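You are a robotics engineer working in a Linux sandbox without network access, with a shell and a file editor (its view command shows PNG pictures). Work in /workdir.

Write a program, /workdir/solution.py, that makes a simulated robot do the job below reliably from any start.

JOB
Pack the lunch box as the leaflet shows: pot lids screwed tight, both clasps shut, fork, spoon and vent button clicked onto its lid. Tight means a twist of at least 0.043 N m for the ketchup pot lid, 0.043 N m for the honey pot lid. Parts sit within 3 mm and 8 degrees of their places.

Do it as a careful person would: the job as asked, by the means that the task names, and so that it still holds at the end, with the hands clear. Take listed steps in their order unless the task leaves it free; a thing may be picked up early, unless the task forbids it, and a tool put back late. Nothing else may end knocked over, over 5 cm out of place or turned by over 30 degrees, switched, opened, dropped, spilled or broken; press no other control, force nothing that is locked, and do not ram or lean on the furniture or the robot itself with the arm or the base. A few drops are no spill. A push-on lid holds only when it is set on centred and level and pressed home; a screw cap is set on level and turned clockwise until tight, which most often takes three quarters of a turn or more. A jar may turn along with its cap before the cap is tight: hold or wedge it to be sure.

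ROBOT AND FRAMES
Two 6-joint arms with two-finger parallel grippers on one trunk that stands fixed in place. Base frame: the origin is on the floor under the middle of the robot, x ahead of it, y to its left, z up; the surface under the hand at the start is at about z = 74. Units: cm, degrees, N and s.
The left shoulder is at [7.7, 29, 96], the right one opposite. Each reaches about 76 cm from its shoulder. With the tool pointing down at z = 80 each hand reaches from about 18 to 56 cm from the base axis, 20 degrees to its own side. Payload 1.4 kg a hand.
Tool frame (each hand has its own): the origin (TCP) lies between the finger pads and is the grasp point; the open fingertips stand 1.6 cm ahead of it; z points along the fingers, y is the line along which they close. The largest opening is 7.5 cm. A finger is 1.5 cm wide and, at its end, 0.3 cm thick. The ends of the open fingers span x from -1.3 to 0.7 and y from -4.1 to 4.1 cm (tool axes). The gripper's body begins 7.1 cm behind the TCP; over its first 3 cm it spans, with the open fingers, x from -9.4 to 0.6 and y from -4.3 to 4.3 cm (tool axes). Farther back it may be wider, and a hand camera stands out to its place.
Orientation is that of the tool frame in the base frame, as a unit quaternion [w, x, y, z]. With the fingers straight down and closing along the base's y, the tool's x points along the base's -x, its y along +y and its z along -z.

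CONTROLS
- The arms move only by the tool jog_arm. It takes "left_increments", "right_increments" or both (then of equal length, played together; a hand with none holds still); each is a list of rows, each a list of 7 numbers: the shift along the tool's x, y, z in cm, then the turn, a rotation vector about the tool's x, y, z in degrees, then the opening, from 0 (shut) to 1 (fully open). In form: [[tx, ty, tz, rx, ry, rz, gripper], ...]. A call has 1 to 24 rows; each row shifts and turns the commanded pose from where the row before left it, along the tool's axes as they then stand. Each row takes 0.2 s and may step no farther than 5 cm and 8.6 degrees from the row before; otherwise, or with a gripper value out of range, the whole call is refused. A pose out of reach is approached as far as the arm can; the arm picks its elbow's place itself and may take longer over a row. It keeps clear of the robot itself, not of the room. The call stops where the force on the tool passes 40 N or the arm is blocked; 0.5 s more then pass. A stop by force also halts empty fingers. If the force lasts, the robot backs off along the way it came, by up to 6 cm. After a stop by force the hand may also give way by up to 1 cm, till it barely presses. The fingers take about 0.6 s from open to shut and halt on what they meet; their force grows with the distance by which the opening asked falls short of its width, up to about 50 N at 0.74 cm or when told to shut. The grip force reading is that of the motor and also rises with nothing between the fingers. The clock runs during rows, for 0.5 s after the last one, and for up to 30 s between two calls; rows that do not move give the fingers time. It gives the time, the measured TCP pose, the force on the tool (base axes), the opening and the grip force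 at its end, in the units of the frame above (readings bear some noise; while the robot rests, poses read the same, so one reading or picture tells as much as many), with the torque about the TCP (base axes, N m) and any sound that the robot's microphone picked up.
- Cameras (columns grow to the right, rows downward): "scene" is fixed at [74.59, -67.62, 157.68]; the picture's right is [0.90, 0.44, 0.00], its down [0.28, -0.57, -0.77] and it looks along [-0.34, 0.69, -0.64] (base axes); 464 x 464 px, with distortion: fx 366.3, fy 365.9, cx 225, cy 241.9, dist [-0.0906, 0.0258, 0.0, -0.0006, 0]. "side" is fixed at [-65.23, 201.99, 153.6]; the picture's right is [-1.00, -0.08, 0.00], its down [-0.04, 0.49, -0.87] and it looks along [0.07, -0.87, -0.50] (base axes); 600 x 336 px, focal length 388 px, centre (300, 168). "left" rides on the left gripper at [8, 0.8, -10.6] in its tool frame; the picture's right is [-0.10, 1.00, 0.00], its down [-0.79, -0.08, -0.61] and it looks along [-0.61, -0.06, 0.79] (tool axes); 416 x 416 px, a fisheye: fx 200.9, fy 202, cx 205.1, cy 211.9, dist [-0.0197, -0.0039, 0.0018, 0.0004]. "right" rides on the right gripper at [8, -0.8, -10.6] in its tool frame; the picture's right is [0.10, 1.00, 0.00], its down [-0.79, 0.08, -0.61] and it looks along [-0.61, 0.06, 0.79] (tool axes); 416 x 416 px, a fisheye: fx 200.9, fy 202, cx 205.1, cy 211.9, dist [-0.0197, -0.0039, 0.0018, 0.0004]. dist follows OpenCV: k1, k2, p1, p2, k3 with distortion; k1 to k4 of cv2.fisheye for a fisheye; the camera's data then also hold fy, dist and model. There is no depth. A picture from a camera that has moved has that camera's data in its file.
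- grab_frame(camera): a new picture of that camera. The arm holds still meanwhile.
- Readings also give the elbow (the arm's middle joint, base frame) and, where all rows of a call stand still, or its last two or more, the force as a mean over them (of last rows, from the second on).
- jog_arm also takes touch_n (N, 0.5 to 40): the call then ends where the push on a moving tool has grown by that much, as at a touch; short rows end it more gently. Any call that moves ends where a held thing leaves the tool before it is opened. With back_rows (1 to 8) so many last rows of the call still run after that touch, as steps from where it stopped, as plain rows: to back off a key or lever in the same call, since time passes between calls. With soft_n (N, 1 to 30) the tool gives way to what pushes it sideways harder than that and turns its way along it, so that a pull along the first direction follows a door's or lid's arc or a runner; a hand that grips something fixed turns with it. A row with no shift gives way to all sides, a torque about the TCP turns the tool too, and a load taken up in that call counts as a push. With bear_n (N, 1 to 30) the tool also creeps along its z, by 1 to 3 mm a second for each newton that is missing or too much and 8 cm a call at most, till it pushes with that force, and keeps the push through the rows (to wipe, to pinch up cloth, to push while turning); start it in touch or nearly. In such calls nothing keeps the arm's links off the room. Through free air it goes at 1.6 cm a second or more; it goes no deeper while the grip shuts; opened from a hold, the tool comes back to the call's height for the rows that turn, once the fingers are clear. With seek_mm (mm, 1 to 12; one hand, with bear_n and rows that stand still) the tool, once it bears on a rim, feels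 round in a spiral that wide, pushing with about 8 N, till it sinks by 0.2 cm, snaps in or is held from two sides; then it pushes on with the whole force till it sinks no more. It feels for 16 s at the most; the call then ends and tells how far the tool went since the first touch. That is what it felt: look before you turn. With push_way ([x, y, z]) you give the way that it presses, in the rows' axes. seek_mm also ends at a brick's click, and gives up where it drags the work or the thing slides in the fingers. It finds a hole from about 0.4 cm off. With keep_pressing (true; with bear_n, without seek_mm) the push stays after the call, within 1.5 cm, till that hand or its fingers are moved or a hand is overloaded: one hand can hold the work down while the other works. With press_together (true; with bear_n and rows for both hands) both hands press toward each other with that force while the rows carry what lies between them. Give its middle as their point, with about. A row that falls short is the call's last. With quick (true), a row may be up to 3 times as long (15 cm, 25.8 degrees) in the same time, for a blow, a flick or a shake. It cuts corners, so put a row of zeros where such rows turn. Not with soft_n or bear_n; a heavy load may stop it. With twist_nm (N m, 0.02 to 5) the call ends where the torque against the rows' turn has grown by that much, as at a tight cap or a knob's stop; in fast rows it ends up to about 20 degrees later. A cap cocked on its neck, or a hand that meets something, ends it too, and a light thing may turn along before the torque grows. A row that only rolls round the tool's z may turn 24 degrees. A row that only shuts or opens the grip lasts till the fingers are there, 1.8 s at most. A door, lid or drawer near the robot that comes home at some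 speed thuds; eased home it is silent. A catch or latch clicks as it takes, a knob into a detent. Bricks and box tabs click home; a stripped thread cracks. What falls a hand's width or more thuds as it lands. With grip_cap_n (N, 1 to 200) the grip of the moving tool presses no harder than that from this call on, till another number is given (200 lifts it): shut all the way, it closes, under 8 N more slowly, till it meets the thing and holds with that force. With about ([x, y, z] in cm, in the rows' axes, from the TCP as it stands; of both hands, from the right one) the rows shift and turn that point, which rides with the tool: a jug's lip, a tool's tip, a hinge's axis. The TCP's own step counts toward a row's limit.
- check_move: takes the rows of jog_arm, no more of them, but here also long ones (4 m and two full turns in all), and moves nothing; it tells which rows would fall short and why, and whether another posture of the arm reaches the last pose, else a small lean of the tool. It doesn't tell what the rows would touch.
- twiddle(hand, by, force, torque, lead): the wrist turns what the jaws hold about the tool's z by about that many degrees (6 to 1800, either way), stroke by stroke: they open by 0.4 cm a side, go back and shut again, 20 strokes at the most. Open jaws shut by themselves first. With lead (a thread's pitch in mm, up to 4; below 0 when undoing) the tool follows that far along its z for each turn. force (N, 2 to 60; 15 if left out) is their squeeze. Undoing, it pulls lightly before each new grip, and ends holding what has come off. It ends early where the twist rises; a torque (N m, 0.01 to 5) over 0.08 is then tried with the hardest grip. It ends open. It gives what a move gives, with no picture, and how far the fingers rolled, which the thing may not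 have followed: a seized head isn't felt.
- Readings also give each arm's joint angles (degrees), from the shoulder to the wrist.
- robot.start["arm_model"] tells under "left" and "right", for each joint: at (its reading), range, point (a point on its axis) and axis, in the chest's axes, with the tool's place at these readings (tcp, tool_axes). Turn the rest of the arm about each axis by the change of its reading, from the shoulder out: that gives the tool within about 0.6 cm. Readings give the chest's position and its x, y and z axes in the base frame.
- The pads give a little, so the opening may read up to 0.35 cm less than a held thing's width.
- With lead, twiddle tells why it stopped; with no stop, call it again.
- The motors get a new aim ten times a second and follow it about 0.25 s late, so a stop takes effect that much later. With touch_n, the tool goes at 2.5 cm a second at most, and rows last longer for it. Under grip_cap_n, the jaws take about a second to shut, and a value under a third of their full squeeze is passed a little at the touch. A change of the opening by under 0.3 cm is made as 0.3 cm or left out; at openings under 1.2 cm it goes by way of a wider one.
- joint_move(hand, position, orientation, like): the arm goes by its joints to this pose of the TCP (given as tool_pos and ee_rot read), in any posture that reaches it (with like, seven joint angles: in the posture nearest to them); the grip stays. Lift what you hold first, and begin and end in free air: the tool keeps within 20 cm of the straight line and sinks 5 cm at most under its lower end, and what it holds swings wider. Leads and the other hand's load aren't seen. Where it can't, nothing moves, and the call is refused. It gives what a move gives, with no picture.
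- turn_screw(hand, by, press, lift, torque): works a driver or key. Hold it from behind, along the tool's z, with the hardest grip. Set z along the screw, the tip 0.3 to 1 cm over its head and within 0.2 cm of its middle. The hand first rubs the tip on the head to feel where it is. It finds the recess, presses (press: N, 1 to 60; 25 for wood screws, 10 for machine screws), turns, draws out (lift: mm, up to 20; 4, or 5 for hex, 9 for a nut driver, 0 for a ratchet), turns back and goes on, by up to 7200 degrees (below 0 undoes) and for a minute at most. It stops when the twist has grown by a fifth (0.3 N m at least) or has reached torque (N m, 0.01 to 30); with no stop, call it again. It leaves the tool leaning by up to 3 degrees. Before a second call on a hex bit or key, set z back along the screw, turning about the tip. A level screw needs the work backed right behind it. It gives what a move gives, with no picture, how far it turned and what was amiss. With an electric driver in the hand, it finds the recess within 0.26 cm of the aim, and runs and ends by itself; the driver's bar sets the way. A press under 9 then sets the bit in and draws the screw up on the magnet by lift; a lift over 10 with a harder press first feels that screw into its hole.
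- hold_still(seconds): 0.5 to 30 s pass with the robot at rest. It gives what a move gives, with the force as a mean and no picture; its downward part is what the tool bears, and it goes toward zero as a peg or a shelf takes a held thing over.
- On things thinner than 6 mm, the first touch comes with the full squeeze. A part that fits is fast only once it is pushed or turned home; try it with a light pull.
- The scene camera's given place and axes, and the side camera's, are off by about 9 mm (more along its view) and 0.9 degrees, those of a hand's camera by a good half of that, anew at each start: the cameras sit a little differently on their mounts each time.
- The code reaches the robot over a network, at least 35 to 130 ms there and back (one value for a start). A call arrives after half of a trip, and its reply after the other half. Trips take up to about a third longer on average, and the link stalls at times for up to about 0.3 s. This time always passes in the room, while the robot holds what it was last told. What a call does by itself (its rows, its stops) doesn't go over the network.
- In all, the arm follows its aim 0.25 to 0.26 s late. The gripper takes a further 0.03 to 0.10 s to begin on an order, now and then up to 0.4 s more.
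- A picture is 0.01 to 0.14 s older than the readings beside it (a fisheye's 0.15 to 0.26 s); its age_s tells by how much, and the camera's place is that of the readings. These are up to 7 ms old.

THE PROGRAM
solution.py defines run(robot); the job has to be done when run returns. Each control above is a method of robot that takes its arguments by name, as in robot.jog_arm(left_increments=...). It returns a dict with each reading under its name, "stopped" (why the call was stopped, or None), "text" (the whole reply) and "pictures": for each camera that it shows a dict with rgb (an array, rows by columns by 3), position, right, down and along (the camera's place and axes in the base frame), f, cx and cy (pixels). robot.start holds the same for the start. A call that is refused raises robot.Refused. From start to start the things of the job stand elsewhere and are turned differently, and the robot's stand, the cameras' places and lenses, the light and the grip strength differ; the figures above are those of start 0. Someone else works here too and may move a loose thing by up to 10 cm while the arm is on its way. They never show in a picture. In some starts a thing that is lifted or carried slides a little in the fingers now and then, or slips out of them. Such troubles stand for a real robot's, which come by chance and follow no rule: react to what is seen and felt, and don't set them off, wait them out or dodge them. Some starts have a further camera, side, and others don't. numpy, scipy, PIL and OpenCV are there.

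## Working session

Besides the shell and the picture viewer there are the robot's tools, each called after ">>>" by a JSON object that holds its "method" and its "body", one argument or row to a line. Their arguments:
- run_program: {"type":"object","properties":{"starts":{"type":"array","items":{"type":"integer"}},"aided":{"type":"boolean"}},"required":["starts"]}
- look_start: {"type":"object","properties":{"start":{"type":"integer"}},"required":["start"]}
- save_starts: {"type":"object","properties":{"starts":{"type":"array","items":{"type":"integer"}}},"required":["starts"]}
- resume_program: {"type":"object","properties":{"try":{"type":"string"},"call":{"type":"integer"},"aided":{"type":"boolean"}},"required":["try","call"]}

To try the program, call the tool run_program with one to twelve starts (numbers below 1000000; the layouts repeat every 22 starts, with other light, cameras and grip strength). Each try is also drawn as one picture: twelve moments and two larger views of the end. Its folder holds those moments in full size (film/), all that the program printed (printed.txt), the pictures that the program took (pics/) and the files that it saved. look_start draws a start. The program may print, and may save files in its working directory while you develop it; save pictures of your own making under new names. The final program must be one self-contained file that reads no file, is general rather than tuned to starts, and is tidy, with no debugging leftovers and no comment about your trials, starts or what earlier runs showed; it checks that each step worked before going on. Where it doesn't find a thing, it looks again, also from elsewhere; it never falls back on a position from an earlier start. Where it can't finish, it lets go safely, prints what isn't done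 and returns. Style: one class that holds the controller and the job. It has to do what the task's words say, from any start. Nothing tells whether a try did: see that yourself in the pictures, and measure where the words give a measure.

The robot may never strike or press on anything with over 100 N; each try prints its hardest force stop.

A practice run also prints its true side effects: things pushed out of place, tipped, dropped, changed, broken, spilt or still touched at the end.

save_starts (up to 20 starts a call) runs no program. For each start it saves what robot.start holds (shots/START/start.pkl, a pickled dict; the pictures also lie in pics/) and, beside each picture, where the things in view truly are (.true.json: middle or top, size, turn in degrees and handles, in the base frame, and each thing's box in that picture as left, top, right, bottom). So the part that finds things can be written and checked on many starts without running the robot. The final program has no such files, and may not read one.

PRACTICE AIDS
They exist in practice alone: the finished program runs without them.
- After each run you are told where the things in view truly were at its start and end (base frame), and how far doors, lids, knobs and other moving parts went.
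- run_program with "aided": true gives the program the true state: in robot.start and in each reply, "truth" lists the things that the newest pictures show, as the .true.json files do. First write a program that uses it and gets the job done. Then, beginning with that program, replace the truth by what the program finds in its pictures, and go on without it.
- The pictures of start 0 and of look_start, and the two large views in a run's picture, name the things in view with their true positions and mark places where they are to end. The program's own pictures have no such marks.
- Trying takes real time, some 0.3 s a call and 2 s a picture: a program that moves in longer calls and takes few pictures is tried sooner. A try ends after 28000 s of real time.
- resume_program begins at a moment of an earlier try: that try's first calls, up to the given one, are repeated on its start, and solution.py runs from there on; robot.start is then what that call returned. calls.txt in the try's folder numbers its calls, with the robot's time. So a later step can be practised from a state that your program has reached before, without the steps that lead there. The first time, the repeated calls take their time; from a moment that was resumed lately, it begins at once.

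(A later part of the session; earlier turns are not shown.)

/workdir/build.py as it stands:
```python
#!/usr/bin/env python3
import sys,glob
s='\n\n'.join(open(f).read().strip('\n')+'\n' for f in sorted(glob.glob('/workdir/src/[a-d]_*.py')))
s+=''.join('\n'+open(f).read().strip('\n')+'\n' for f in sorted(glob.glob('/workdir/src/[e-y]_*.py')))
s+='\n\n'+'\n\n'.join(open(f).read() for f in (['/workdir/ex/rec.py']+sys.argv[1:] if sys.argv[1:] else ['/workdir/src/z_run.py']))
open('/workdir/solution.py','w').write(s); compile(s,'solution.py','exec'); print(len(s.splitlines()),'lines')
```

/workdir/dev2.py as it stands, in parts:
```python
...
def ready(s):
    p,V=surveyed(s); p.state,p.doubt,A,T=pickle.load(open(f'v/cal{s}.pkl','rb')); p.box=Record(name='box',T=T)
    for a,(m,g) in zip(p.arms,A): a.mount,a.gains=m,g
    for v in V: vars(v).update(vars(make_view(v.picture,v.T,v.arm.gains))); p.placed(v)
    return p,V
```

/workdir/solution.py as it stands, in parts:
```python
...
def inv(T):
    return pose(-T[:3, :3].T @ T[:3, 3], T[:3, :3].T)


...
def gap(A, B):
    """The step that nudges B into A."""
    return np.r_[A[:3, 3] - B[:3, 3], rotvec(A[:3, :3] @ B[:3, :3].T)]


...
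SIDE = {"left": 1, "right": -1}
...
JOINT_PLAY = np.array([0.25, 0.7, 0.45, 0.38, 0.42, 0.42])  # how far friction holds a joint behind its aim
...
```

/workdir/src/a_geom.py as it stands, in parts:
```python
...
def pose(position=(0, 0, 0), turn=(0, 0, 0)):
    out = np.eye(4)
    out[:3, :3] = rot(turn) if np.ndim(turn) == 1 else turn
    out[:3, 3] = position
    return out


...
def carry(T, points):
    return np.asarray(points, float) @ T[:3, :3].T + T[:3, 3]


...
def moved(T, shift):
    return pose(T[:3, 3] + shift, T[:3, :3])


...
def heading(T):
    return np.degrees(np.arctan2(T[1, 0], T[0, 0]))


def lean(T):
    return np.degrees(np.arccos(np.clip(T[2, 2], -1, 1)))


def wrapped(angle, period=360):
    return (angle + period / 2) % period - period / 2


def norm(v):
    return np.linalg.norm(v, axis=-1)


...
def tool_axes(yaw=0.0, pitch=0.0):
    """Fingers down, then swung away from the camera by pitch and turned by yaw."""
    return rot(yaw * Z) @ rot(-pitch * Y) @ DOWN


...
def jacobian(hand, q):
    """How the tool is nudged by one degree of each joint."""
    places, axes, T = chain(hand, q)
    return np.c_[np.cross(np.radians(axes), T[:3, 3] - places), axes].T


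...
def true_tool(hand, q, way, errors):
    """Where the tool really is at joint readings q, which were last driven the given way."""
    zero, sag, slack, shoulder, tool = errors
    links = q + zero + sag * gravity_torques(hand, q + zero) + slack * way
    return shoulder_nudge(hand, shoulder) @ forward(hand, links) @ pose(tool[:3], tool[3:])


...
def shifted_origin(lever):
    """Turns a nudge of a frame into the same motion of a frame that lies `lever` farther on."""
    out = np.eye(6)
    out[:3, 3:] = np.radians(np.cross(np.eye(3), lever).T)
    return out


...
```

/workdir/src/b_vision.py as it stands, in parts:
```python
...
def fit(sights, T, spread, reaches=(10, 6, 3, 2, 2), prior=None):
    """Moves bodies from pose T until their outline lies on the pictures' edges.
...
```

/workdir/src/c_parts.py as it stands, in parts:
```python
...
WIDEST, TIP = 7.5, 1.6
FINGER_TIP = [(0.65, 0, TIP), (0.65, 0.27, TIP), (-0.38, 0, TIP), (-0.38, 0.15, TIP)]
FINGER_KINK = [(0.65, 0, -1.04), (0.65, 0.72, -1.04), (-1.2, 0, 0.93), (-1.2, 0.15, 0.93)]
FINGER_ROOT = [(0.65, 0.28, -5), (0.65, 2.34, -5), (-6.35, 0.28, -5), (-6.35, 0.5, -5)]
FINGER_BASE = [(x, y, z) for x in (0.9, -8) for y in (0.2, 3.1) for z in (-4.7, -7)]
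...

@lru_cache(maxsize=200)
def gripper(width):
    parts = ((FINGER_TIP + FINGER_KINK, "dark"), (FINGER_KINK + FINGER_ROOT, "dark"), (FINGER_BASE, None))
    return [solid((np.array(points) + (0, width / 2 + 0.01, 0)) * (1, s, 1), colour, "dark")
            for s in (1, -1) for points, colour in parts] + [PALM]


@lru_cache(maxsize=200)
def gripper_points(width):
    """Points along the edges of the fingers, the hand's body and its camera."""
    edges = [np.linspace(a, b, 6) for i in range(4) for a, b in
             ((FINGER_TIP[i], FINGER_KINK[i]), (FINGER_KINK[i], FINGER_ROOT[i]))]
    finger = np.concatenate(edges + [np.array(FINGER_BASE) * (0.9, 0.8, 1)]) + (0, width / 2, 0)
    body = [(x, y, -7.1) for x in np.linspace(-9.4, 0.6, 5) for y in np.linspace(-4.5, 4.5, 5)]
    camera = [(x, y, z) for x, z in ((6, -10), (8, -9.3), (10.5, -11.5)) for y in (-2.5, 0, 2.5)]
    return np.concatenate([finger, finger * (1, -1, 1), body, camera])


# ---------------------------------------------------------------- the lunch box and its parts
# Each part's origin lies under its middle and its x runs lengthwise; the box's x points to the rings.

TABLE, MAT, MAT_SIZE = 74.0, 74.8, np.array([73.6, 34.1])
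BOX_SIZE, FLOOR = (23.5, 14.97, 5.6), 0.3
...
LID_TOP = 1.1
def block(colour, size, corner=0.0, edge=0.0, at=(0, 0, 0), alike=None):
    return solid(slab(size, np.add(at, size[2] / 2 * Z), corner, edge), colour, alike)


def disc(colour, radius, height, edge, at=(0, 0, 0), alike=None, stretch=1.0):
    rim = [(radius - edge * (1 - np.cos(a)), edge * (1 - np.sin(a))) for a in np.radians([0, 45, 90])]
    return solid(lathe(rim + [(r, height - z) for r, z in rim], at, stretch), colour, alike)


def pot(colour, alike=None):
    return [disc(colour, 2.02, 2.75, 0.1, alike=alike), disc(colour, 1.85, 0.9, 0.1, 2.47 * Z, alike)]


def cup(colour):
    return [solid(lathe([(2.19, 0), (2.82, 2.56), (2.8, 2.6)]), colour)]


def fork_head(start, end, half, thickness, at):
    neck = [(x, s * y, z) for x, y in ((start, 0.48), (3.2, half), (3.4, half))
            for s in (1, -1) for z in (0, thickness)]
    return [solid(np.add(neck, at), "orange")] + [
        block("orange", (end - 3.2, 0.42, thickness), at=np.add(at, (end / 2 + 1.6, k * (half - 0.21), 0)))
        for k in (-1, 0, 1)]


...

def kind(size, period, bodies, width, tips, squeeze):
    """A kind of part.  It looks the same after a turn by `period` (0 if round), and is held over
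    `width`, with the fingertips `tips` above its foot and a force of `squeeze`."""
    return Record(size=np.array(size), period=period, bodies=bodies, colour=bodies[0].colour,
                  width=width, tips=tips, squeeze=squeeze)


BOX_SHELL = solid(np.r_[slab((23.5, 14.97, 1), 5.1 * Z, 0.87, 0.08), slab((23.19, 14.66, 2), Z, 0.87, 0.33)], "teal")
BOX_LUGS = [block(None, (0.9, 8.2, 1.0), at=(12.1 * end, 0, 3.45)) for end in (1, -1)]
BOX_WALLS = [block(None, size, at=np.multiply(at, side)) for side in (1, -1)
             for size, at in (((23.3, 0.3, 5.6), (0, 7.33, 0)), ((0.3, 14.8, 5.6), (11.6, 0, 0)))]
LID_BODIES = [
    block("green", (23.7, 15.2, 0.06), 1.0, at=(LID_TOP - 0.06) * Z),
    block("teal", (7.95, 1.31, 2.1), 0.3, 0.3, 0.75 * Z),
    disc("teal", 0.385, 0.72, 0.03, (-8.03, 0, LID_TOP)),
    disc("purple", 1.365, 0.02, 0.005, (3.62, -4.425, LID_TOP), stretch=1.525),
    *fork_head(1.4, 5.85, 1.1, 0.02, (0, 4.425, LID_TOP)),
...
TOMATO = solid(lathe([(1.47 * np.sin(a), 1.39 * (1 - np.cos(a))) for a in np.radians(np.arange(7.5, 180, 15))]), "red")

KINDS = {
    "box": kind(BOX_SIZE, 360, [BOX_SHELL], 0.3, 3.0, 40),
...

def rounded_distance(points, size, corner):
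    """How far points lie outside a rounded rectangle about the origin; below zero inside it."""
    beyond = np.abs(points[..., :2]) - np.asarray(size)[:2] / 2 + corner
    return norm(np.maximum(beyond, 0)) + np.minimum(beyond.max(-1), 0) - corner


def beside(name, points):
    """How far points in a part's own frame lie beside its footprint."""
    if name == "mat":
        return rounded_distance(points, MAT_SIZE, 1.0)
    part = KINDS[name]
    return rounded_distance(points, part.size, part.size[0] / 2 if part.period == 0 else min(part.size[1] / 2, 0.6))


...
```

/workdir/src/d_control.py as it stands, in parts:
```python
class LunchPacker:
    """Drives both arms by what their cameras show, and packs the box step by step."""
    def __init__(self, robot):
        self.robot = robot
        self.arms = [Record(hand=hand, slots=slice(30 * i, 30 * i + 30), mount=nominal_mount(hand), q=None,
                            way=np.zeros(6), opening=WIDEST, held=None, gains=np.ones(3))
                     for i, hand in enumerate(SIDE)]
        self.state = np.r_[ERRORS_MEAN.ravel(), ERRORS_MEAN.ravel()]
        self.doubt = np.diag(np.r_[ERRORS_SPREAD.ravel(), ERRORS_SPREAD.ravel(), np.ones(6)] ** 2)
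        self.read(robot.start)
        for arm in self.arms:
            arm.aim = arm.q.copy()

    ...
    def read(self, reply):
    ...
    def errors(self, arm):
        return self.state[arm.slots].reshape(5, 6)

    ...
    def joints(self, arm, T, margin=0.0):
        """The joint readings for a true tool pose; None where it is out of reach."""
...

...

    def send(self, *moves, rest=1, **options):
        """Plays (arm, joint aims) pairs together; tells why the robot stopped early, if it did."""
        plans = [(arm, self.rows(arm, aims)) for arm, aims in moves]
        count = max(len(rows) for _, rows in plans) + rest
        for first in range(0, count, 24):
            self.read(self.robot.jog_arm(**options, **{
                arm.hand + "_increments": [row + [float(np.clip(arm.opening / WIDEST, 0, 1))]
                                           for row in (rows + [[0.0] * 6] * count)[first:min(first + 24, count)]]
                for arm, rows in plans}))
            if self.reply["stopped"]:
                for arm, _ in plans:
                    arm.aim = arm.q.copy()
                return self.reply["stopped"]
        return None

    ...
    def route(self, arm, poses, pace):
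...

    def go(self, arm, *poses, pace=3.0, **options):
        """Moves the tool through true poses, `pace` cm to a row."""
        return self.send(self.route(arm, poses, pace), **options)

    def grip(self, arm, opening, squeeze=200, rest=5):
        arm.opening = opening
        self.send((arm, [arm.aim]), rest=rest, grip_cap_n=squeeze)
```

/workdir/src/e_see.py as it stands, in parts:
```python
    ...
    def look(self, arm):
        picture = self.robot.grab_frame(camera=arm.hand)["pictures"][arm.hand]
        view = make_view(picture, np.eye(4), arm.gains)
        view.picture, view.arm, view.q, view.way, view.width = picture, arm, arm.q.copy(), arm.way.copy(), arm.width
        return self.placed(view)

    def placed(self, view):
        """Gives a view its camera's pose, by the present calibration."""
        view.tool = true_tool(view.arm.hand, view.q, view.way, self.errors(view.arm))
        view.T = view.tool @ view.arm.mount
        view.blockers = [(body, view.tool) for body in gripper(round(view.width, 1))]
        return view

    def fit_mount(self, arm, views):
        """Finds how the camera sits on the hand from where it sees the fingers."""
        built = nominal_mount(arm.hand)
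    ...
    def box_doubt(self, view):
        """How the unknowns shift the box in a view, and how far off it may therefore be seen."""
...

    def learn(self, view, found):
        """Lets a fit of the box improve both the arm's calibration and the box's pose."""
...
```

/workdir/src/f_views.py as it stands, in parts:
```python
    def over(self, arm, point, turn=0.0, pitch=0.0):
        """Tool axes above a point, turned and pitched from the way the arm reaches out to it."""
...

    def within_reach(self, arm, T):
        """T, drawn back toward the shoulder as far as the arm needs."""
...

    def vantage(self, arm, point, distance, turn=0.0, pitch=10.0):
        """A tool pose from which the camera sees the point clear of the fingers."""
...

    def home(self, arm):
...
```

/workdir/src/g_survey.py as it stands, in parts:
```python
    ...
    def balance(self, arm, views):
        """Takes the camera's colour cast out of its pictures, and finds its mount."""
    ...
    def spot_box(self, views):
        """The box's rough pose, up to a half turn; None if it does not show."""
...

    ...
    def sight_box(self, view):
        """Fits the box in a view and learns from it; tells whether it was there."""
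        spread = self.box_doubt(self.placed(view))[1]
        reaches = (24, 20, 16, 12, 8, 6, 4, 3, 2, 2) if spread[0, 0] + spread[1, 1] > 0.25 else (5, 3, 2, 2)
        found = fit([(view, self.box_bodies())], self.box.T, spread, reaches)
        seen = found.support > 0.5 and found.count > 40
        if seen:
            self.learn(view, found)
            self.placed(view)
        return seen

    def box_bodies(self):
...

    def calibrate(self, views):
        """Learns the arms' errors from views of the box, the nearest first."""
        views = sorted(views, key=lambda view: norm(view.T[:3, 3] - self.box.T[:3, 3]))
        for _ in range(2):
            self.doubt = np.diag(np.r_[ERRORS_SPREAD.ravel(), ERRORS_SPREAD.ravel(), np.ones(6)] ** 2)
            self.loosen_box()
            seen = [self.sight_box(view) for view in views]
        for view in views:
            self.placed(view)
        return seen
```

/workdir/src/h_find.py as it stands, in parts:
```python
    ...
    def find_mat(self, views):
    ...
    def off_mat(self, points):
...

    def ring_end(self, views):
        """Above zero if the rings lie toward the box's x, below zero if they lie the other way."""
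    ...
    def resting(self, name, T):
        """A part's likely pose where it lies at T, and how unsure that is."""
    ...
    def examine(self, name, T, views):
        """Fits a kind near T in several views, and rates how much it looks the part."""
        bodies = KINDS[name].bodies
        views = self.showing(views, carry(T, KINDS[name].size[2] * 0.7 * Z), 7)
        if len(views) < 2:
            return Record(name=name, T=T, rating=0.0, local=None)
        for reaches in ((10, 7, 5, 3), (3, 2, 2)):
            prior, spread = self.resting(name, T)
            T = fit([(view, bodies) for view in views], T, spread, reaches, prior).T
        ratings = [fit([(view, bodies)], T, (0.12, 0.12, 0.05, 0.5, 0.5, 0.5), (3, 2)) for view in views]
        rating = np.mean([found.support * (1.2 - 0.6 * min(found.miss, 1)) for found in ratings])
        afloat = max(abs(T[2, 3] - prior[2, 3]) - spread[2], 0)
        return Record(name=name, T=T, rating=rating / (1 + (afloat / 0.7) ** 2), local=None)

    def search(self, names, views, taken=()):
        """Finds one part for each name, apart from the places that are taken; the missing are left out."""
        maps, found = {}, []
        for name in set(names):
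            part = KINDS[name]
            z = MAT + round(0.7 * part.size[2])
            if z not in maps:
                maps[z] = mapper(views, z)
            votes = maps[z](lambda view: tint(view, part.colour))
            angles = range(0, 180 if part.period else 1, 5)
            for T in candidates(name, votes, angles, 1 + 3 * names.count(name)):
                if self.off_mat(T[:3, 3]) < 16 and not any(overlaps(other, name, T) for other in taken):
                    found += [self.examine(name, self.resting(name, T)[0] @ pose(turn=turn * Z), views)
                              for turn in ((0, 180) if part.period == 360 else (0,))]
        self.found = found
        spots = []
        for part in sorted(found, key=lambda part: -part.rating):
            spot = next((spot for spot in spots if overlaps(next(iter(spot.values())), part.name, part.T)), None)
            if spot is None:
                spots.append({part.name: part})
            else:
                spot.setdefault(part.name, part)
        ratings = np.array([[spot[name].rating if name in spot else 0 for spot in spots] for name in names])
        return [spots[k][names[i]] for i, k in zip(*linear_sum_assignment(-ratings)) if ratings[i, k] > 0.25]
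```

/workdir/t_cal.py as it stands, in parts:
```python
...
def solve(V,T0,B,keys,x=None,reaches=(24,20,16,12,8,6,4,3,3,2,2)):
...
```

View /workdir/v/a.png

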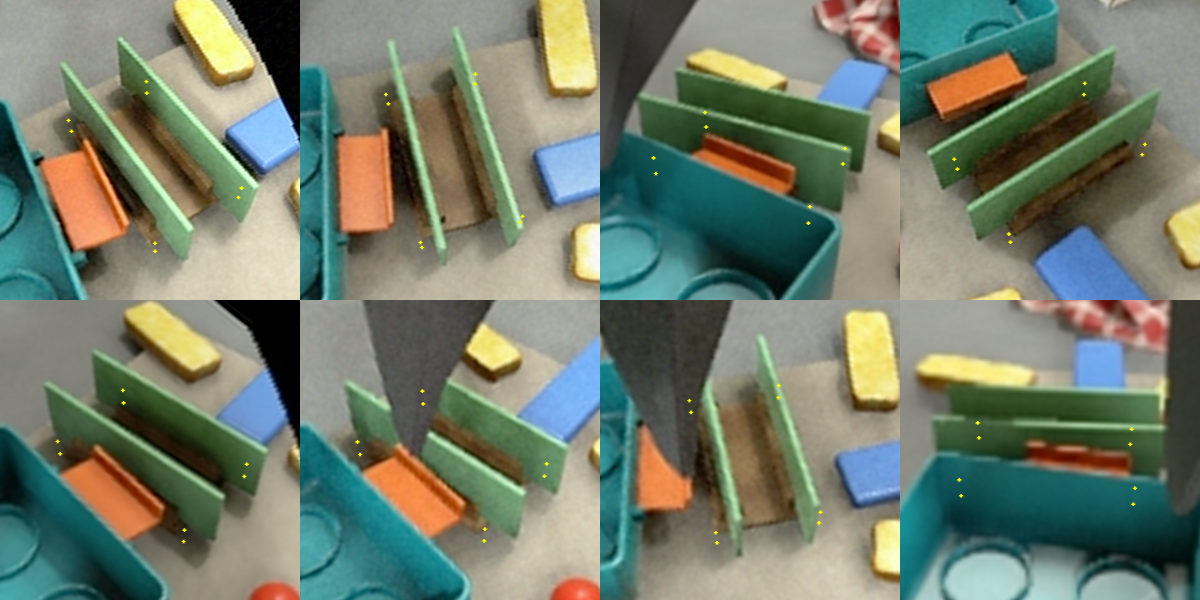

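```bash
cd /workdir && python3 - <<'EOF'
s=open('src/c_parts.py').read()
a=s.index("@lru_cache(maxsize=200)\ndef gripper_points"); b=s.index("# ---------------------------------------------------------------- the lunch box")
s=s[:a]+'''@lru_cache(maxsize=200)
def gripper_points(width):
    """Points on the fingers' backs, the hand's body and its camera."""
    tip, kink, root = (np.array(points) for points in (FINGER_TIP, FINGER_KINK, FINGER_ROOT))
    edges = np.concatenate([np.linspace(tip, kink, 5), np.linspace(kink, root, 12)[1:]])
    finger = np.concatenate([*np.linspace(edges[:, 1], edges[:, 3], 5), edges[:, 2], edges[:, 0],
                             np.array(FINGER_BASE) * (0.9, 0.8, 1)]) + (0, width / 2, 0)
    body = [(x, y, -7.1) for x in np.linspace(-9.4, 0.6, 5) for y in np.linspace(-4.5, 4.5, 5)]
    camera = [(x, y, z) for x, z in ((6, -10), (8, -9.3), (10.5, -11.5)) for y in (-2.5, 0, 2.5)]
    return np.concatenate([finger, finger * (1, -1, 1), body, camera])


def pinching(point, axes):
    """The tool pose whose fingertips close on a point, the lowest of them level with it."""
    low = (np.array(FINGER_TIP + FINGER_KINK) @ axes.T)[:, 2].min()
    middle = axes @ (-0.1, 0, 1.1)
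    return pose(np.subtract(point, (*middle[:2], low)), axes)


'''+s[b:]
a=s.index("def kind("); b=s.index("BOX_SHELL =")
s=s[:a]+'''def prism(size, corner=0.0, at=(0, 0), wall=None):
    """An upright obstacle; with a wall's thickness it is hollow."""
    return Record(size=np.array(size), corner=corner, at=np.array([*at, 0]), wall=wall)


def kind(size, period, bodies, width, tips, squeeze, alongs=(0,), prisms=None):
    """A kind of part.  It looks the same after a turn by `period` (0 if round).  It is held over `width`
    at one of the places `alongs`, with the fingertips `tips` above its foot and a force of `squeeze`."""
    corner = size[0] / 2 if period == 0 else min(size[1] / 2, 0.6)
    return Record(size=np.array(size), corner=corner, period=period, bodies=bodies, colour=bodies[0].colour,
                  width=width, tips=tips, squeeze=squeeze, alongs=alongs, prisms=prisms or [prism(size, corner)])


'''+s[b:]
a=s.index("KINDS = {"); b=s.index("def rounded_distance")
s=s[:a]+'''BOX_PRISMS = [prism((23.2, 14.67, 5.6), 0.72, wall=0.3), prism((23, 14.5, FLOOR)),
              *[prism((3.4, 8.2, 4.8), at=(13.45 * end, 0)) for end in (1, -1)],
              *[prism((1.15, 0.6, 4.7), at=(x, y)) for x in (-3.9, 3.9) for y in (-6.9, 6.9)]]
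LID_PRISMS = [prism((23.7, 15.2, LID_TOP), 1.0), prism((7.95, 1.31, 2.85)), prism((0.8, 0.8, 1.8), 0.4, (-8.03, 0)),
              *[prism((0.76, 2.05, 1.7), at=(x, y)) for x in (-4.71, 0.71) for y in (-4.425, 4.425)]]
CUP_PRISMS = [prism((5.4, 5.4, 2.6), 2.7, wall=0.25)]
CUP_TAPER = 13.5

KINDS = {
    "box": kind(BOX_SIZE, 360, [BOX_SHELL], 0.3, 3.0, 40, prisms=BOX_PRISMS),
    "rack": kind((10.4, 6.6, 1.7), 180, [block(None, (10.2, 6.2, 1.6))], 0, 0, 0),
    "divider": kind((14.2, 0.4, 4.5), 180, [block("green", (14.2, 0.4, 4.5))], 0.4, 2.4, 30, (0, -2, 2)),
    "ice pack": kind((12.5, 4.2, 1.4), 180, [block("blue", (12.5, 4.15, 1.42), 0.5, 0.45)], 4.2, 0.3, 20,
                     (0, -1.5, 1.5, -3.5, 3.5)),
    "bread": kind((9.7, 3.5, 1.65), 180, [block("yellow", (9.6, 3.48, 1.65), 0.7, 0.3)], 3.5, 0.3, 3.5),
    "purple cup": kind((5.6, 5.6, 2.6), 0, cup("purple"), 0.3, 1.1, 10, prisms=CUP_PRISMS),
    "pink cup": kind((5.6, 5.6, 2.6), 0, cup("pink"), 0.3, 1.1, 10, prisms=CUP_PRISMS),
    "cheese": kind((3.4, 3.4, 2.0), 0, [disc("cream", 1.68, 2.0, 0.42, alike="yellow")], 3.4, 0.9, 3.5),
    "tomato": kind((3.0, 3.0, 2.8), 0, [TOMATO], 3.0, 0.9, 3.5),
    "honey pot": kind((4.1, 4.1, 3.4), 0, pot("amber", "yellow"), 4.05, 1.6, 15),
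    "ketchup pot": kind((4.1, 4.1, 3.4), 0, pot("red"), 4.05, 1.6, 15),
    "honey pot lid": kind((4.3, 4.3, 1.2), 0, [disc("yellow", 2.14, 1.2, 0.08)], 4.3, 0.3, 15),
    "ketchup pot lid": kind((4.3, 4.3, 1.2), 0, [disc("red", 2.14, 1.2, 0.08)], 4.3, 0.3, 15),
    "box lid": kind((23.7, 15.2, 2.85), 360, LID_BODIES, 1.3, 1.45, 45, (0, -2, 2), LID_PRISMS),
    "vent button": kind((2.2, 2.2, 1.3), 0, [disc("white", 1.08, 1.3, 0.15)], 2.15, 0.3, 30),
    "spoon": kind((11.4, 2.6, 1.1), 360, [block("purple", (7.35, 1.2, 1.12), 0.25, 0.25, -2.02 * X),
                                          disc("purple", 1.31, 0.28, 0.03, (3.64, 0, 0.03), stretch=1.56)],
                  1.2, 0.25, 35, (-2.05,)),
    "fork": kind((11.4, 2.1, 1.1), 360, [block("orange", (7.35, 1.22, 1.12), 0.25, 0.25, -2.02 * X),
                                         *fork_head(1.45, 5.65, 1.04, 0.25, 0.03 * Z)], 1.2, 0.25, 35, (-2.05,))}
NEEDED = [name for name in KINDS if name not in ("box", "rack")] + ["divider", "bread"]


@lru_cache(maxsize=None)
def grips(name):
    """The ways to hold a kind: each a tool pose in the part's frame, and how awkward it is."""
    part, out = KINDS[name], []
    for pitch in (0, 7, 14, 21, 28, 35):
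        cost = (pitch / 20) ** 2
        if name.endswith("cup"):
            for side in (1, -1):
                wall = pose((0, side * 2.12, 0), -side * CUP_TAPER * X)
                out.append((wall @ pinching(part.tips * Z, tool_axes(0, pitch)), cost))
        else:
            out += [(pinching((along, 0, part.tips), tool_axes(flip, pitch)), cost + abs(along - part.alongs[0]) / 2)
                    for along in part.alongs for flip in ((0, 180) if part.period == 360 else (0,))]
    return out


def symmetries(name):
    return [pose(turn=angle * Z) for angle in range(0, 360, KINDS[name].period or 15)]


'''+s[b:]
s=s.replace('''    part = KINDS[name]
    return rounded_distance(points, part.size, part.size[0] / 2 if part.period == 0 else min(part.size[1] / 2, 0.6))''','''    return rounded_distance(points, KINDS[name].size, KINDS[name].corner)''')
open('src/c_parts.py','w').write(s)
s=open('src/h_find.py').read()
s=s.replace(", local=None)",", packed=None)")
open('src/h_find.py','w').write(s)
EOF
cat > src/i_plan.py <<'EOF'
    # ------------------------------------------------------------ planning

    def where(self, part):
        return part.T if part.packed is None else self.box.T @ part.packed

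    def things(self, *but):
        """The names and poses of all known things, but for the given ones."""
        return [(part.name, self.where(part)) for part in (self.box, *self.parts)
                if not any(part is other for other in but)]

    @staticmethod
    def obstacles(things, near, radius=16):
        return [(item, inv(T)) for name, T in things for item in KINDS[name].prisms
                if norm(carry(T, item.at)[:2] - near[:2]) < radius + norm(item.size[:2]) / 2]

    def room(self, points, obstacles):
        """How far points stay beside everything that is as high as they are."""
        ground = np.where(self.off_mat(points) < 0.2, MAT, TABLE)
        if (points[:, 2] < ground + 0.05).any() or ((points[:, 0] < 18) & (points[:, 2] < 92)).any():
            return -1.0
        least = 1.5
        for item, to_local in obstacles:
            local = carry(to_local, points) - item.at
            away = rounded_distance(local[local[:, 2] < item.size[2] + 0.1], item.size, item.corner)
            if len(away):
                least = min(least, (np.abs(away) - item.wall / 2 if item.wall else away).min())
        return least

    def strain(self, arm, T, lift):
        """How awkward a tool pose and the way up from it are for an arm; infinite out of reach."""
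        low = self.joints(arm, T, 3)
        high = None if low is None else self.joints(arm, moved(T, lift * Z), 3)
        if high is None:
            return np.inf
        return (max(0, 45 - high[2]) / 20) ** 2 + (max(0, abs(low[5]) - 70) / 40) ** 2 + (low[5] / 200) ** 2

    def best_hold(self, arm, name, T, grip, obstacles, lift):
        """The best tool pose for holding a part at T with a grip, among the part's symmetries."""
        best = Record(cost=np.inf)
        points = gripper_points(round(KINDS[name].width + 0.2, 1))
        for turn in symmetries(name):
            tool = T @ turn @ grip
            cost = self.strain(arm, tool, lift)
            if cost < best.cost:
                room = self.room(carry(tool, points), obstacles)
                cost += 0.25 / (room + 0.05) - 0.16 if room > 0.1 else np.inf
                if cost < best.cost:
                    best = Record(cost=cost, tool=tool, room=room, turn=turn)
        return best

    def plan(self, part, start, goal, things, arms=None):
        """The easiest way for one arm to take a part from start to goal; None if there is none."""
        ends = [(T, self.obstacles(things, T[:3, 3])) for T in (start, goal)]
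        best = None
        for arm in arms or self.arms:
            for grip, cost in grips(part.name):
                holds = []
                for T, obstacles in ends:
                    if cost < (best.cost if best else np.inf):
                        holds.append(self.best_hold(arm, part.name, T, grip, obstacles, 5))
                        cost += holds[-1].cost
                if cost < (best.cost if best else np.inf):
                    best = Record(cost=cost, arm=arm, grip=grip, take=holds[0], put=holds[1])
        return best
EOF
cat > t_p1.py <<'EOF'
from dev2 import *
p,V=ready(0); p.find_mat(V); p.parts=[]
p.box=Record(name='box',T=pose((44,0,MAT),90*Z),packed=None)
seq=[('divider',(-3.9,0,.3),90),('divider',(3.9,0,.3),90),('ice pack',(-7.8,0,.3),90),('bread',(-7.8,0,1.72),90),('bread',(-7.8,0,3.37),90),('purple cup',(0,-3.6,.3),0),('pink cup',(0,3.6,.3),0),('cheese',(0,-3.6,.45),0),('tomato',(0,3.6,.45),0),('honey pot',(7.8,-3.6,.3),0),('ketchup pot',(7.8,3.6,.3),0),('honey pot lid',(7.8,-3.6,2.9),0),('ketchup pot lid',(7.8,3.6,2.9),0),('box lid',(0,0,5),0),('vent button',(-8.03,0,6.1),0),('spoon',(.05,-4.425,6.1),0),('fork',(.05,4.425,6.1),0)]
for n,at,y in seq:
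    L=pose(at,y*Z); T=p.box.T@L; ob=p.obstacles(p.things(),T[:3,3]); o=[]
    for lift in (0,.5):
      rooms={}
      for g,c in grips(n):
        pts=gripper_points(round(KINDS[n].width+.2,1)); r=max(p.room(carry(moved(T,lift*Z)@s@g,pts),ob) for s in symmetries(n)); k=round(np.degrees(np.arcsin(abs(g[2,0]))))
        rooms[k]=max(rooms.get(k,-9),r)
      o.append(' '.join('%d:%.2f'%kv for kv in rooms.items()))
    print(n,'|',' | '.join(o)); p.parts.append(Record(name=n,packed=L))
EOF
python3 t_p1.py
```

```text
divider | 0:1.50 7:1.50 14:1.50 21:1.50 28:1.50 35:1.50 | 0:1.50 7:1.50 14:1.50 21:1.50 28:1.50 35:1.50
divider | 0:1.50 7:1.50 14:1.50 21:1.50 28:1.50 35:1.50 | 0:1.50 7:1.50 14:1.50 21:1.50 28:1.50 35:1.50
ice pack | 0:-0.15 7:-0.15 14:-0.15 21:-0.15 28:-0.15 35:-0.15 | 0:-0.01 7:-0.01 14:-0.01 21:-0.15 28:-0.15 35:-0.15
bread | 0:0.79 7:0.79 14:0.64 21:0.64 28:0.49 35:0.34 | 0:0.93 7:0.93 14:0.93 21:0.79 28:0.79 35:0.64
bread | 0:1.19 7:1.19 14:1.19 21:1.19 28:1.19 35:1.19 | 0:1.31 7:1.31 14:1.31 21:1.31 28:1.31 35:1.31
purple cup | 0:1.05 7:1.41 14:1.38 20:1.50 27:1.42 34:0.81 | 0:1.48 7:1.50 14:1.50 20:1.50 27:1.50 34:1.50
pink cup | 0:0.88 7:1.01 14:0.91 20:0.94 27:0.99 34:0.62 | 0:1.06 7:1.23 14:1.20 20:1.11 27:1.14 34:1.03
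cheese | 0:0.05 7:0.11 14:0.10 21:0.07 28:0.05 35:-0.01 | 0:0.27 7:0.26 14:0.26 21:0.26 28:0.27 35:0.04
tomato | 0:0.20 7:0.27 14:0.28 21:0.26 28:0.23 35:-0.07 | 0:0.46 7:0.45 14:0.45 21:0.45 28:0.46 35:0.22
honey pot | 0:0.43 7:0.60 14:0.69 21:0.88 28:0.90 35:0.67 | 0:0.68 7:0.74 14:0.80 21:0.97 28:1.00 35:0.95
ketchup pot | 0:0.43 7:0.60 14:0.69 21:0.88 28:0.90 35:0.67 | 0:0.68 7:0.74 14:0.80 21:0.97 28:1.00 35:0.95
honey pot lid | 0:0.22 7:0.23 14:0.23 21:0.24 28:0.24 35:0.22 | 0:0.22 7:0.30 14:0.28 21:0.26 28:0.24 35:0.22
ketchup pot lid | 0:0.22 7:0.23 14:0.23 21:0.24 28:0.24 35:0.22 | 0:0.22 7:0.30 14:0.28 21:0.26 28:0.24 35:0.22
box lid | 0:1.50 7:1.50 14:1.50 21:1.50 28:1.50 35:1.50 | 0:1.50 7:1.50 14:1.50 21:1.50 28:1.50 35:1.50
vent button | 0:0.83 7:0.85 14:0.86 21:0.88 28:0.87 35:0.84 | 0:1.50 7:0.98 14:0.94 21:1.50 28:0.87 35:0.84
spoon | 0:1.50 7:1.50 14:1.50 21:1.50 28:1.50 35:1.50 | 0:1.50 7:1.50 14:1.50 21:1.50 28:1.50 35:1.50
fork | 0:1.50 7:1.50 14:1.50 21:1.50 28:1.50 35:1.50 | 0:1.50 7:1.50 14:1.50 21:1.50 28:1.50 35:1.50
```

```bash
cd /workdir && python3 - <<'EOF'
s=open('src/d_control.py').read()
s=s.replace("def send(self, *moves, rest=1, **options):","def send(self, *moves, rest=2, **options):")
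s=s.replace('''        return self.send(self.route(arm, poses, pace), **options)
''','''        return self.send(self.route(arm, poses, pace), **options)

    def nudge(self, arm, change):
        """Turns joints by small angles, taking up the friction of those that turn back."""
        way = np.sign(change)
        ahead = np.maximum((arm.aim - arm.q) * way, 0.8 * JOINT_PLAY)
        self.send((arm, [np.where(change == 0, arm.aim, arm.q + change + way * ahead)]), rest=1)

    def shortfall(self, arm, goal, point):
        """How the shoulder and the wrist have to turn to bring a point of the tool where the goal has it."""
        tool = self.tool(arm)
        J = shifted_origin(tool[:3, :3] @ point) @ jacobian(arm.hand, arm.q)
        miss = gap(goal @ pose(point), tool @ pose(point))
        change = np.zeros(6)
        change[[1, 3, 4, 5]] = np.linalg.solve(J[np.ix_([0, 1, 2, 5], [1, 3, 4, 5])], miss[[0, 1, 2, 5]])
        return change, J

    def poise(self, arm, goal, point, tolerance, height=0.45):
        """Stands the tool just over its goal, so that the shoulder alone can bring it down there.

        A single joint keeps to its arc whatever the friction does, and the wrist trims most finely.
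        """
        q = self.joints(arm, goal)
        if q is None:
            raise LookupError("a place is out of reach")
        q[1] += height / jacobian(arm.hand, q)[2, 1]
        self.go(arm, true_tool(arm.hand, q, 0, self.errors(arm)), pace=1.3)
        self.trim(arm, goal, point, tolerance)

    def trim(self, arm, goal, point, tolerance):
        for _ in range(5):
            change, J = self.shortfall(arm, goal, point)
            change[:3] = 0
            change[np.abs(change) * (norm(J[:3].T) + 0.12 * np.abs(J[5])) < tolerance] = 0
            if not change.any():
                break
            self.nudge(arm, change)

    def sink(self, arm, goal, point, tries=2):
        """Brings the tool down by the shoulder; tells how far over the goal it stays."""
        for _ in range(tries):
            change, J = self.shortfall(arm, goal, point)
            if -change[1] * J[2, 1] < 0.07:
                break
            self.nudge(arm, change * (0, 1, 0, 0, 0, 0))
        return (carry(self.tool(arm), point) - carry(goal, point))[2]
''')
open('src/d_control.py','w').write(s)
s=open('src/g_survey.py').read()
s=s.replace('''        """Fits the box in a view and learns from it; tells whether it was there."""
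        spread = self.box_doubt(self.placed(view))[1]
''','''        """Fits the box in a view and learns from it; gives its pose as seen from there, or None."""
        spread = self.box_doubt(self.placed(view))[1]
''').replace('''        seen = found.support > 0.5 and found.count > 40
        if seen:
            self.learn(view, found)
            self.placed(view)
        return seen
''','''        if found.support < 0.5 or found.count < 40:
            return None
        from_tool = inv(view.tool) @ found.T
        self.learn(view, found)
        return self.placed(view).tool @ from_tool
''').replace("seen = [self.sight_box(view) for view in views]","seen = [self.sight_box(view) is not None for view in views]")
s+='''
    def overview(self, arm):
        """Pictures of the table from high over the arm's side of it."""
        side, views = SIDE[arm.hand], []
        for x, y, turn, pitch in ((34, 40, -10, 0), (51, 43, -15, 14), (54, 28, 0, 18), (47, 10, 0, 14), (35, 10, 10, 0)):
            place = (x, y * side, 97)
            self.go(arm, self.within_reach(arm, pose(place, self.over(arm, place, turn * side, pitch))), pace=4.5)
            views.append(self.look(arm))
        return views

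    def circle_box(self, arm):
        """Pictures of the box from postures as different as may be."""
        views = []
        for distance, turn, pitch in ((25, -45, 20), (21, 10, 24), (28, 60, 8), (23, -5, 2)):
            T = self.vantage(arm, self.box.T[:3, 3] + 3 * Z, distance, turn * SIDE[arm.hand], pitch)
            self.go(arm, self.within_reach(arm, moved(T, max(86 - T[2, 3], 0) * Z)), pace=4.5)
            views.append(self.look(arm))
        return views

    def survey(self):
        """Calibrates both arms and finds the mat, the box and the parts."""
        self.send(*[self.route(arm, [self.home(arm)], 4.5) for arm in self.arms])
        views = []
        for arm in self.arms[::-1]:
            wide = self.overview(arm)
            self.balance(arm, wide)
            self.box.T = self.spot_box(wide)
            if self.box.T is None:
                raise RuntimeError("the box is not to be seen")
            views += wide + self.circle_box(arm)
            self.go(arm, self.home(arm), pace=4.5)
        self.calibrate(views)
        self.find_mat(views)
        if self.ring_end(views) < 0:
            self.box.T = self.box.T @ pose(turn=180 * Z)
        for view in views:
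            view.blockers.append((BOX_SHELL, self.box.T))
        self.parts = self.search(NEEDED, views, [self.box])
        first, second = self.named("divider")
        self.parts.append(Record(name="rack", packed=None,
                                 T=pose((*(first.T + second.T)[:2, 3] / 2, MAT), heading(first.T) * Z)))

    def named(self, name):
        return [part for part in self.parts if part.name == name]
'''
open('src/g_survey.py','w').write(s)
s=open('src/d_control.py').read()
s=s.replace('''        self.read(robot.start)
''','''        self.box, self.parts, self.mat = Record(name="box", T=None, packed=None), [], None
        self.read(robot.start)
''')
open('src/d_control.py','w').write(s)
s=open('src/e_see.py').read()
s=s.replace('''        view.picture, view.arm,''','''        view.held = arm.held and (arm.held.name, arm.held.in_hand)
        view.picture, view.arm,''').replace('''        view.blockers = [(body, view.tool) for body in gripper(round(view.width, 1))]
        return view
''','''        view.blockers = [(body, view.tool) for body in gripper(round(view.width, 1))]
        if view.held:
            view.blockers += [(body, view.tool @ view.held[1]) for body in KINDS[view.held[0]].bodies]
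        return view
''')
open('src/e_see.py','w').write(s)
s=open('src/c_parts.py').read()
s=s.replace('1.42), 0.5, 0.45)], 4.2, 0.3, 20','1.42), 0.5, 0.45)], 4.2, 0.5, 20')
open('src/c_parts.py','w').write(s)
EOF
cat > src/j_handle.py <<'EOF'
    # ------------------------------------------------------------ handling the parts

    def among(self, view, part):
        """The view with all that may hide the part as its blockers."""
        near = self.where(part)[:3, 3] if part is not view.arm.held else view.tool[:3, 3]
        blockers = [(body, view.tool) for body in gripper(round(view.width, 1))]
        for name, T in self.things(part, view.arm.held):
            away = beside(name, carry(inv(T), near))
            if name == "box":
                blockers += [(body, T) for body in BOX_WALLS + self.box_bodies()[1:]]
            elif away < 12 and not (name.endswith("cup") and away < 0):
                blockers += [(body, T) for body in KINDS[name].bodies]
        return Record(**{**vars(view), "blockers": blockers})

    def lowest(self, arm, T):
        points = gripper_points(0.0)
        if arm.held:
            points = np.concatenate([points] + [carry(arm.held.in_hand, body.points)
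                                                for body in KINDS[arm.held.name].bodies])
        return carry(T, points)[:, 2].min()

    def travel(self, arm, T):
        """Takes the tool to T, no higher than it must to clear what lies on the way."""
        here = self.tool(arm)
        way = np.linspace(here[:3, 3], T[:3, 3], 16)
        width = 7 + (KINDS[arm.held.name].size[0] / 2 if arm.held else 0)
        top = max([MAT] + [place[2, 3] + KINDS[name].size[2] for name, place in self.things(arm.held)
                           if beside(name, carry(inv(place), way)).min() < width])
        rises = [max(top + 2.0 - self.lowest(arm, end), 0) for end in (here, T)]
        poses = [self.within_reach(arm, moved(end, rise * Z)) for end, rise in zip((here, T), rises) if rise > 0.4]
        self.go(arm, *poses, T, pace=3.0 if arm.held else 4.5)

    def locate(self, part, view):
        """Finds a lying part anew from close by."""
        T = self.where(part)
        spread = self.resting(part.name, T)[1] * (1, 1, 1.3, 1, 1, 1)
        found = fit([(self.among(view, part), KINDS[part.name].bodies)], T, spread, (16, 12, 8, 5, 3, 2, 2))
        self.note("locate", part.name, gap(found.T, T), found.support, found.miss, view=view, part=(part.name, found.T))
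        if found.support < 0.45:
            raise LookupError(f"the {part.name} is not where it was")
        part.T, part.packed = found.T, None

    def measure(self, arm, view, slide=0.15):
        """Finds how the held part sits in the fingers."""
        part = arm.held
        axes = np.kron(np.eye(2), view.tool[:3, :3])
        spread = axes @ np.diag(np.array([slide, 0.08, slide, 1.5, 20 * slide, 1.5]) ** 2) @ axes.T
        found = fit([(self.among(view, part), KINDS[part.name].bodies)], view.tool @ part.in_hand, spread, (8, 5, 3, 2, 2))
        self.note("measure", part.name, gap(inv(view.tool) @ found.T, part.in_hand), found.support, found.miss,
                  view=view, part=(part.name, found.T))
        part.in_hand = inv(view.tool) @ found.T

    def pick(self, part, plan):
        arm, kind = plan.arm, KINDS[part.name]
        arm.opening = min(kind.width + 0.2 + 1.1 * plan.take.room, WIDEST)
        self.travel(arm, moved(plan.take.tool, 5 * Z))
        self.locate(part, self.look(arm))
        goal = part.T @ plan.take.turn @ plan.grip
        self.go(arm, moved(goal, max(kind.size[2] - kind.tips + 0.7, 2) * Z), rest=0)
        self.poise(arm, goal, TIP * Z, 0.12)
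        self.sink(arm, goal, TIP * Z)
        part.in_hand = inv(self.tool(arm)) @ part.T
        miss = gap(self.tool(arm), goal)
        self.grip(arm, 0, kind.squeeze)
        self.note("picked", miss, arm.width, self.reply[arm.hand + "_grasp_force"])
        if abs(arm.width - kind.width) > 0.7:
            raise LookupError(f"the fingers missed the {part.name}")
        part.in_hand[1, 3] = inv(plan.grip)[1, 3]
        arm.held = part
        self.go(arm, moved(self.tool(arm), 4.5 * Z), pace=1.5, rest=0)

    def release(self, arm, opening):
        part = arm.held
        part.T, arm.held = self.tool(arm) @ part.in_hand, None
        self.grip(arm, opening, rest=3)

    def rise(self, arm, height):
        """Draws the fingertips straight up to a height."""
        tool = self.tool(arm)
        self.go(arm, self.within_reach(arm, moved(tool, max(height - self.lowest(arm, tool), 1) * Z)), pace=1.3)
EOF
cat > ex/rec.py <<'EOF'
import pickle,os,time,traceback
np.set_printoptions(precision=2,suppress=True,linewidth=200)
class Rec:
    """records calls for offline use"""
    def __init__(s,robot): s._r=robot; s.start=robot.start; s.Refused=robot.Refused; s.n=0; s.f=open('calls.pkl','wb'); s.truth=robot.start.get('truth'); pickle.dump(('start',{},robot.start),s.f)
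    def __getattr__(s,name):
        def call(**k):
            r=getattr(s._r,name)(**k); s.n+=1
            if r.get('truth'): s.truth=r['truth']
            if r.get('stopped'): print('#%d STOP'%s.n,r['stopped'][:150])
            if r.get('sound') or r.get('sounds'): print('#%d SOUND'%s.n,r.get('sound') or r.get('sounds'))
            pickle.dump((name,k,{a:b for a,b in r.items() if a!='pictures'}),s.f); s.f.flush(); return r
        return call
QUIET=[False]
def _fmt(a):
    if isinstance(a,np.ndarray): return '['+' '.join('%.2f'%x if abs(x)<10 else '%.1f'%x for x in a.ravel()).replace('0.','.')+']'
    return '%.2f'%a if isinstance(a,(float,np.floating)) else str(a)
def note(self,*a,view=None,part=None):
    line='#%d '%self.robot.n+' '.join(map(_fmt,a))
    open('log.txt','a').write(line+'\n')
    if not QUIET[0]: print(line)
    if view is not None:
        pic=dict(view.picture); pic['rgb']=cv2.imencode('.png',pic['rgb'])[1]
        with open('views.pkl','ab') as f: pickle.dump(dict(n=self.robot.n,line=line,pic=pic,T=view.T,tool=view.tool,width=view.width,gains=view.arm.gains,part=part,things=self.things() if self.mat is not None else None,held=view.held),f)
LunchPacker.note=note
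def save(p,tag=''):
    pickle.dump({k:v for k,v in vars(p).items() if k not in('robot','found','reply')},open('state_%d.pkl'%p.robot.n,'wb')); open('log.txt','a').write('#%d SAVED %s\n'%(p.robot.n,tag))
    if not QUIET[0]: print('#%d saved'%p.robot.n,tag)
def load(p,run,n):
    vars(p).update(pickle.load(open('/workdir/runs/%s/state_%d.pkl'%(run,n),'rb'))); p.robot.n=n
def true_local(p,name):
    """pose of a thing in the box frame, by the truth"""
    tr=p.robot.truth or []; b=[t for t in tr if t['name']=='lunch box']
    if not b: return 'no truth'
    B=pose(np.subtract(b[0]['centre'],(0,0,2.8)),b[0]['yaw']*Z)
    return [np.r_[carry(inv(B),t['centre'])[:2],t['foot_top_z'][0]-B[2,3],wrapped(t['yaw']-b[0]['yaw']),t['tilt']] for t in tr if name in t['name'] and norm(carry(inv(B),t['centre'])[:2])<13]
EOF
cat > ex/e6.py <<'EOF'
def run(robot):
    robot=Rec(robot); p=LunchPacker(robot); t=time.time()
    p.survey(); save(p,'survey'); print(time.time()-t)
    for part,u in zip(sorted(p.named('divider'),key=lambda d:-d.T[1,3]),(-3.9,3.9)):
        L=pose((u,0,FLOOR),90*Z)
        plan=p.plan(part,part.T,p.box.T@L,p.things(part)); arm=plan.arm
        p.note('plan',arm.hand,plan.cost,plan.grip[:3,3],lean(plan.grip))
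        p.pick(part,plan); save(p,'picked')
        L=L@plan.put.turn
        p.travel(arm,moved(p.box.T@L@inv(part.in_hand),6.8*Z))
        v=p.look(arm); B=p.sight_box(v); p.measure(arm,v,.3)
        foot=part.in_hand[:3,3]
        G=moved(B@L@inv(part.in_hand),5.3*Z); p.poise(arm,G,foot,.03)
        v=p.look(arm); B2=p.sight_box(v); p.measure(arm,v,.05); p.note('box',gap(B2,B)); B=B2
        foot=part.in_hand[:3,3]; G=B@L@inv(part.in_hand)
        def st(t): p.note(t,gap(inv(B)@p.tool(arm)@part.in_hand,L),arm.aim-arm.q,arm.force)
        p.trim(arm,moved(G,5.3*Z),foot,.03); st('trim')
        p.sink(arm,moved(G,5.1*Z),foot); st('wall')
        p.trim(arm,moved(G,4.4*Z),foot,.03); st('trim')
        p.sink(arm,moved(G,4.1*Z),foot); st('rib')
        for h in (3.3,2,0.8,-.2):
            p.go(arm,moved(G,h*Z),pace=.6); st(h)
        p.release(arm,2.0); p.rise(arm,MAT+7.5); v=p.look(arm); B=p.sight_box(v); p.locate(part,v); part.packed=inv(B)@part.T
        p.note('end',gap(part.packed,L),*true_local(p,'divider')); save(p,'divider')
    print(time.time()-t)
EOF
./build.py ex/e6.py
```

```text
1330 lines
```

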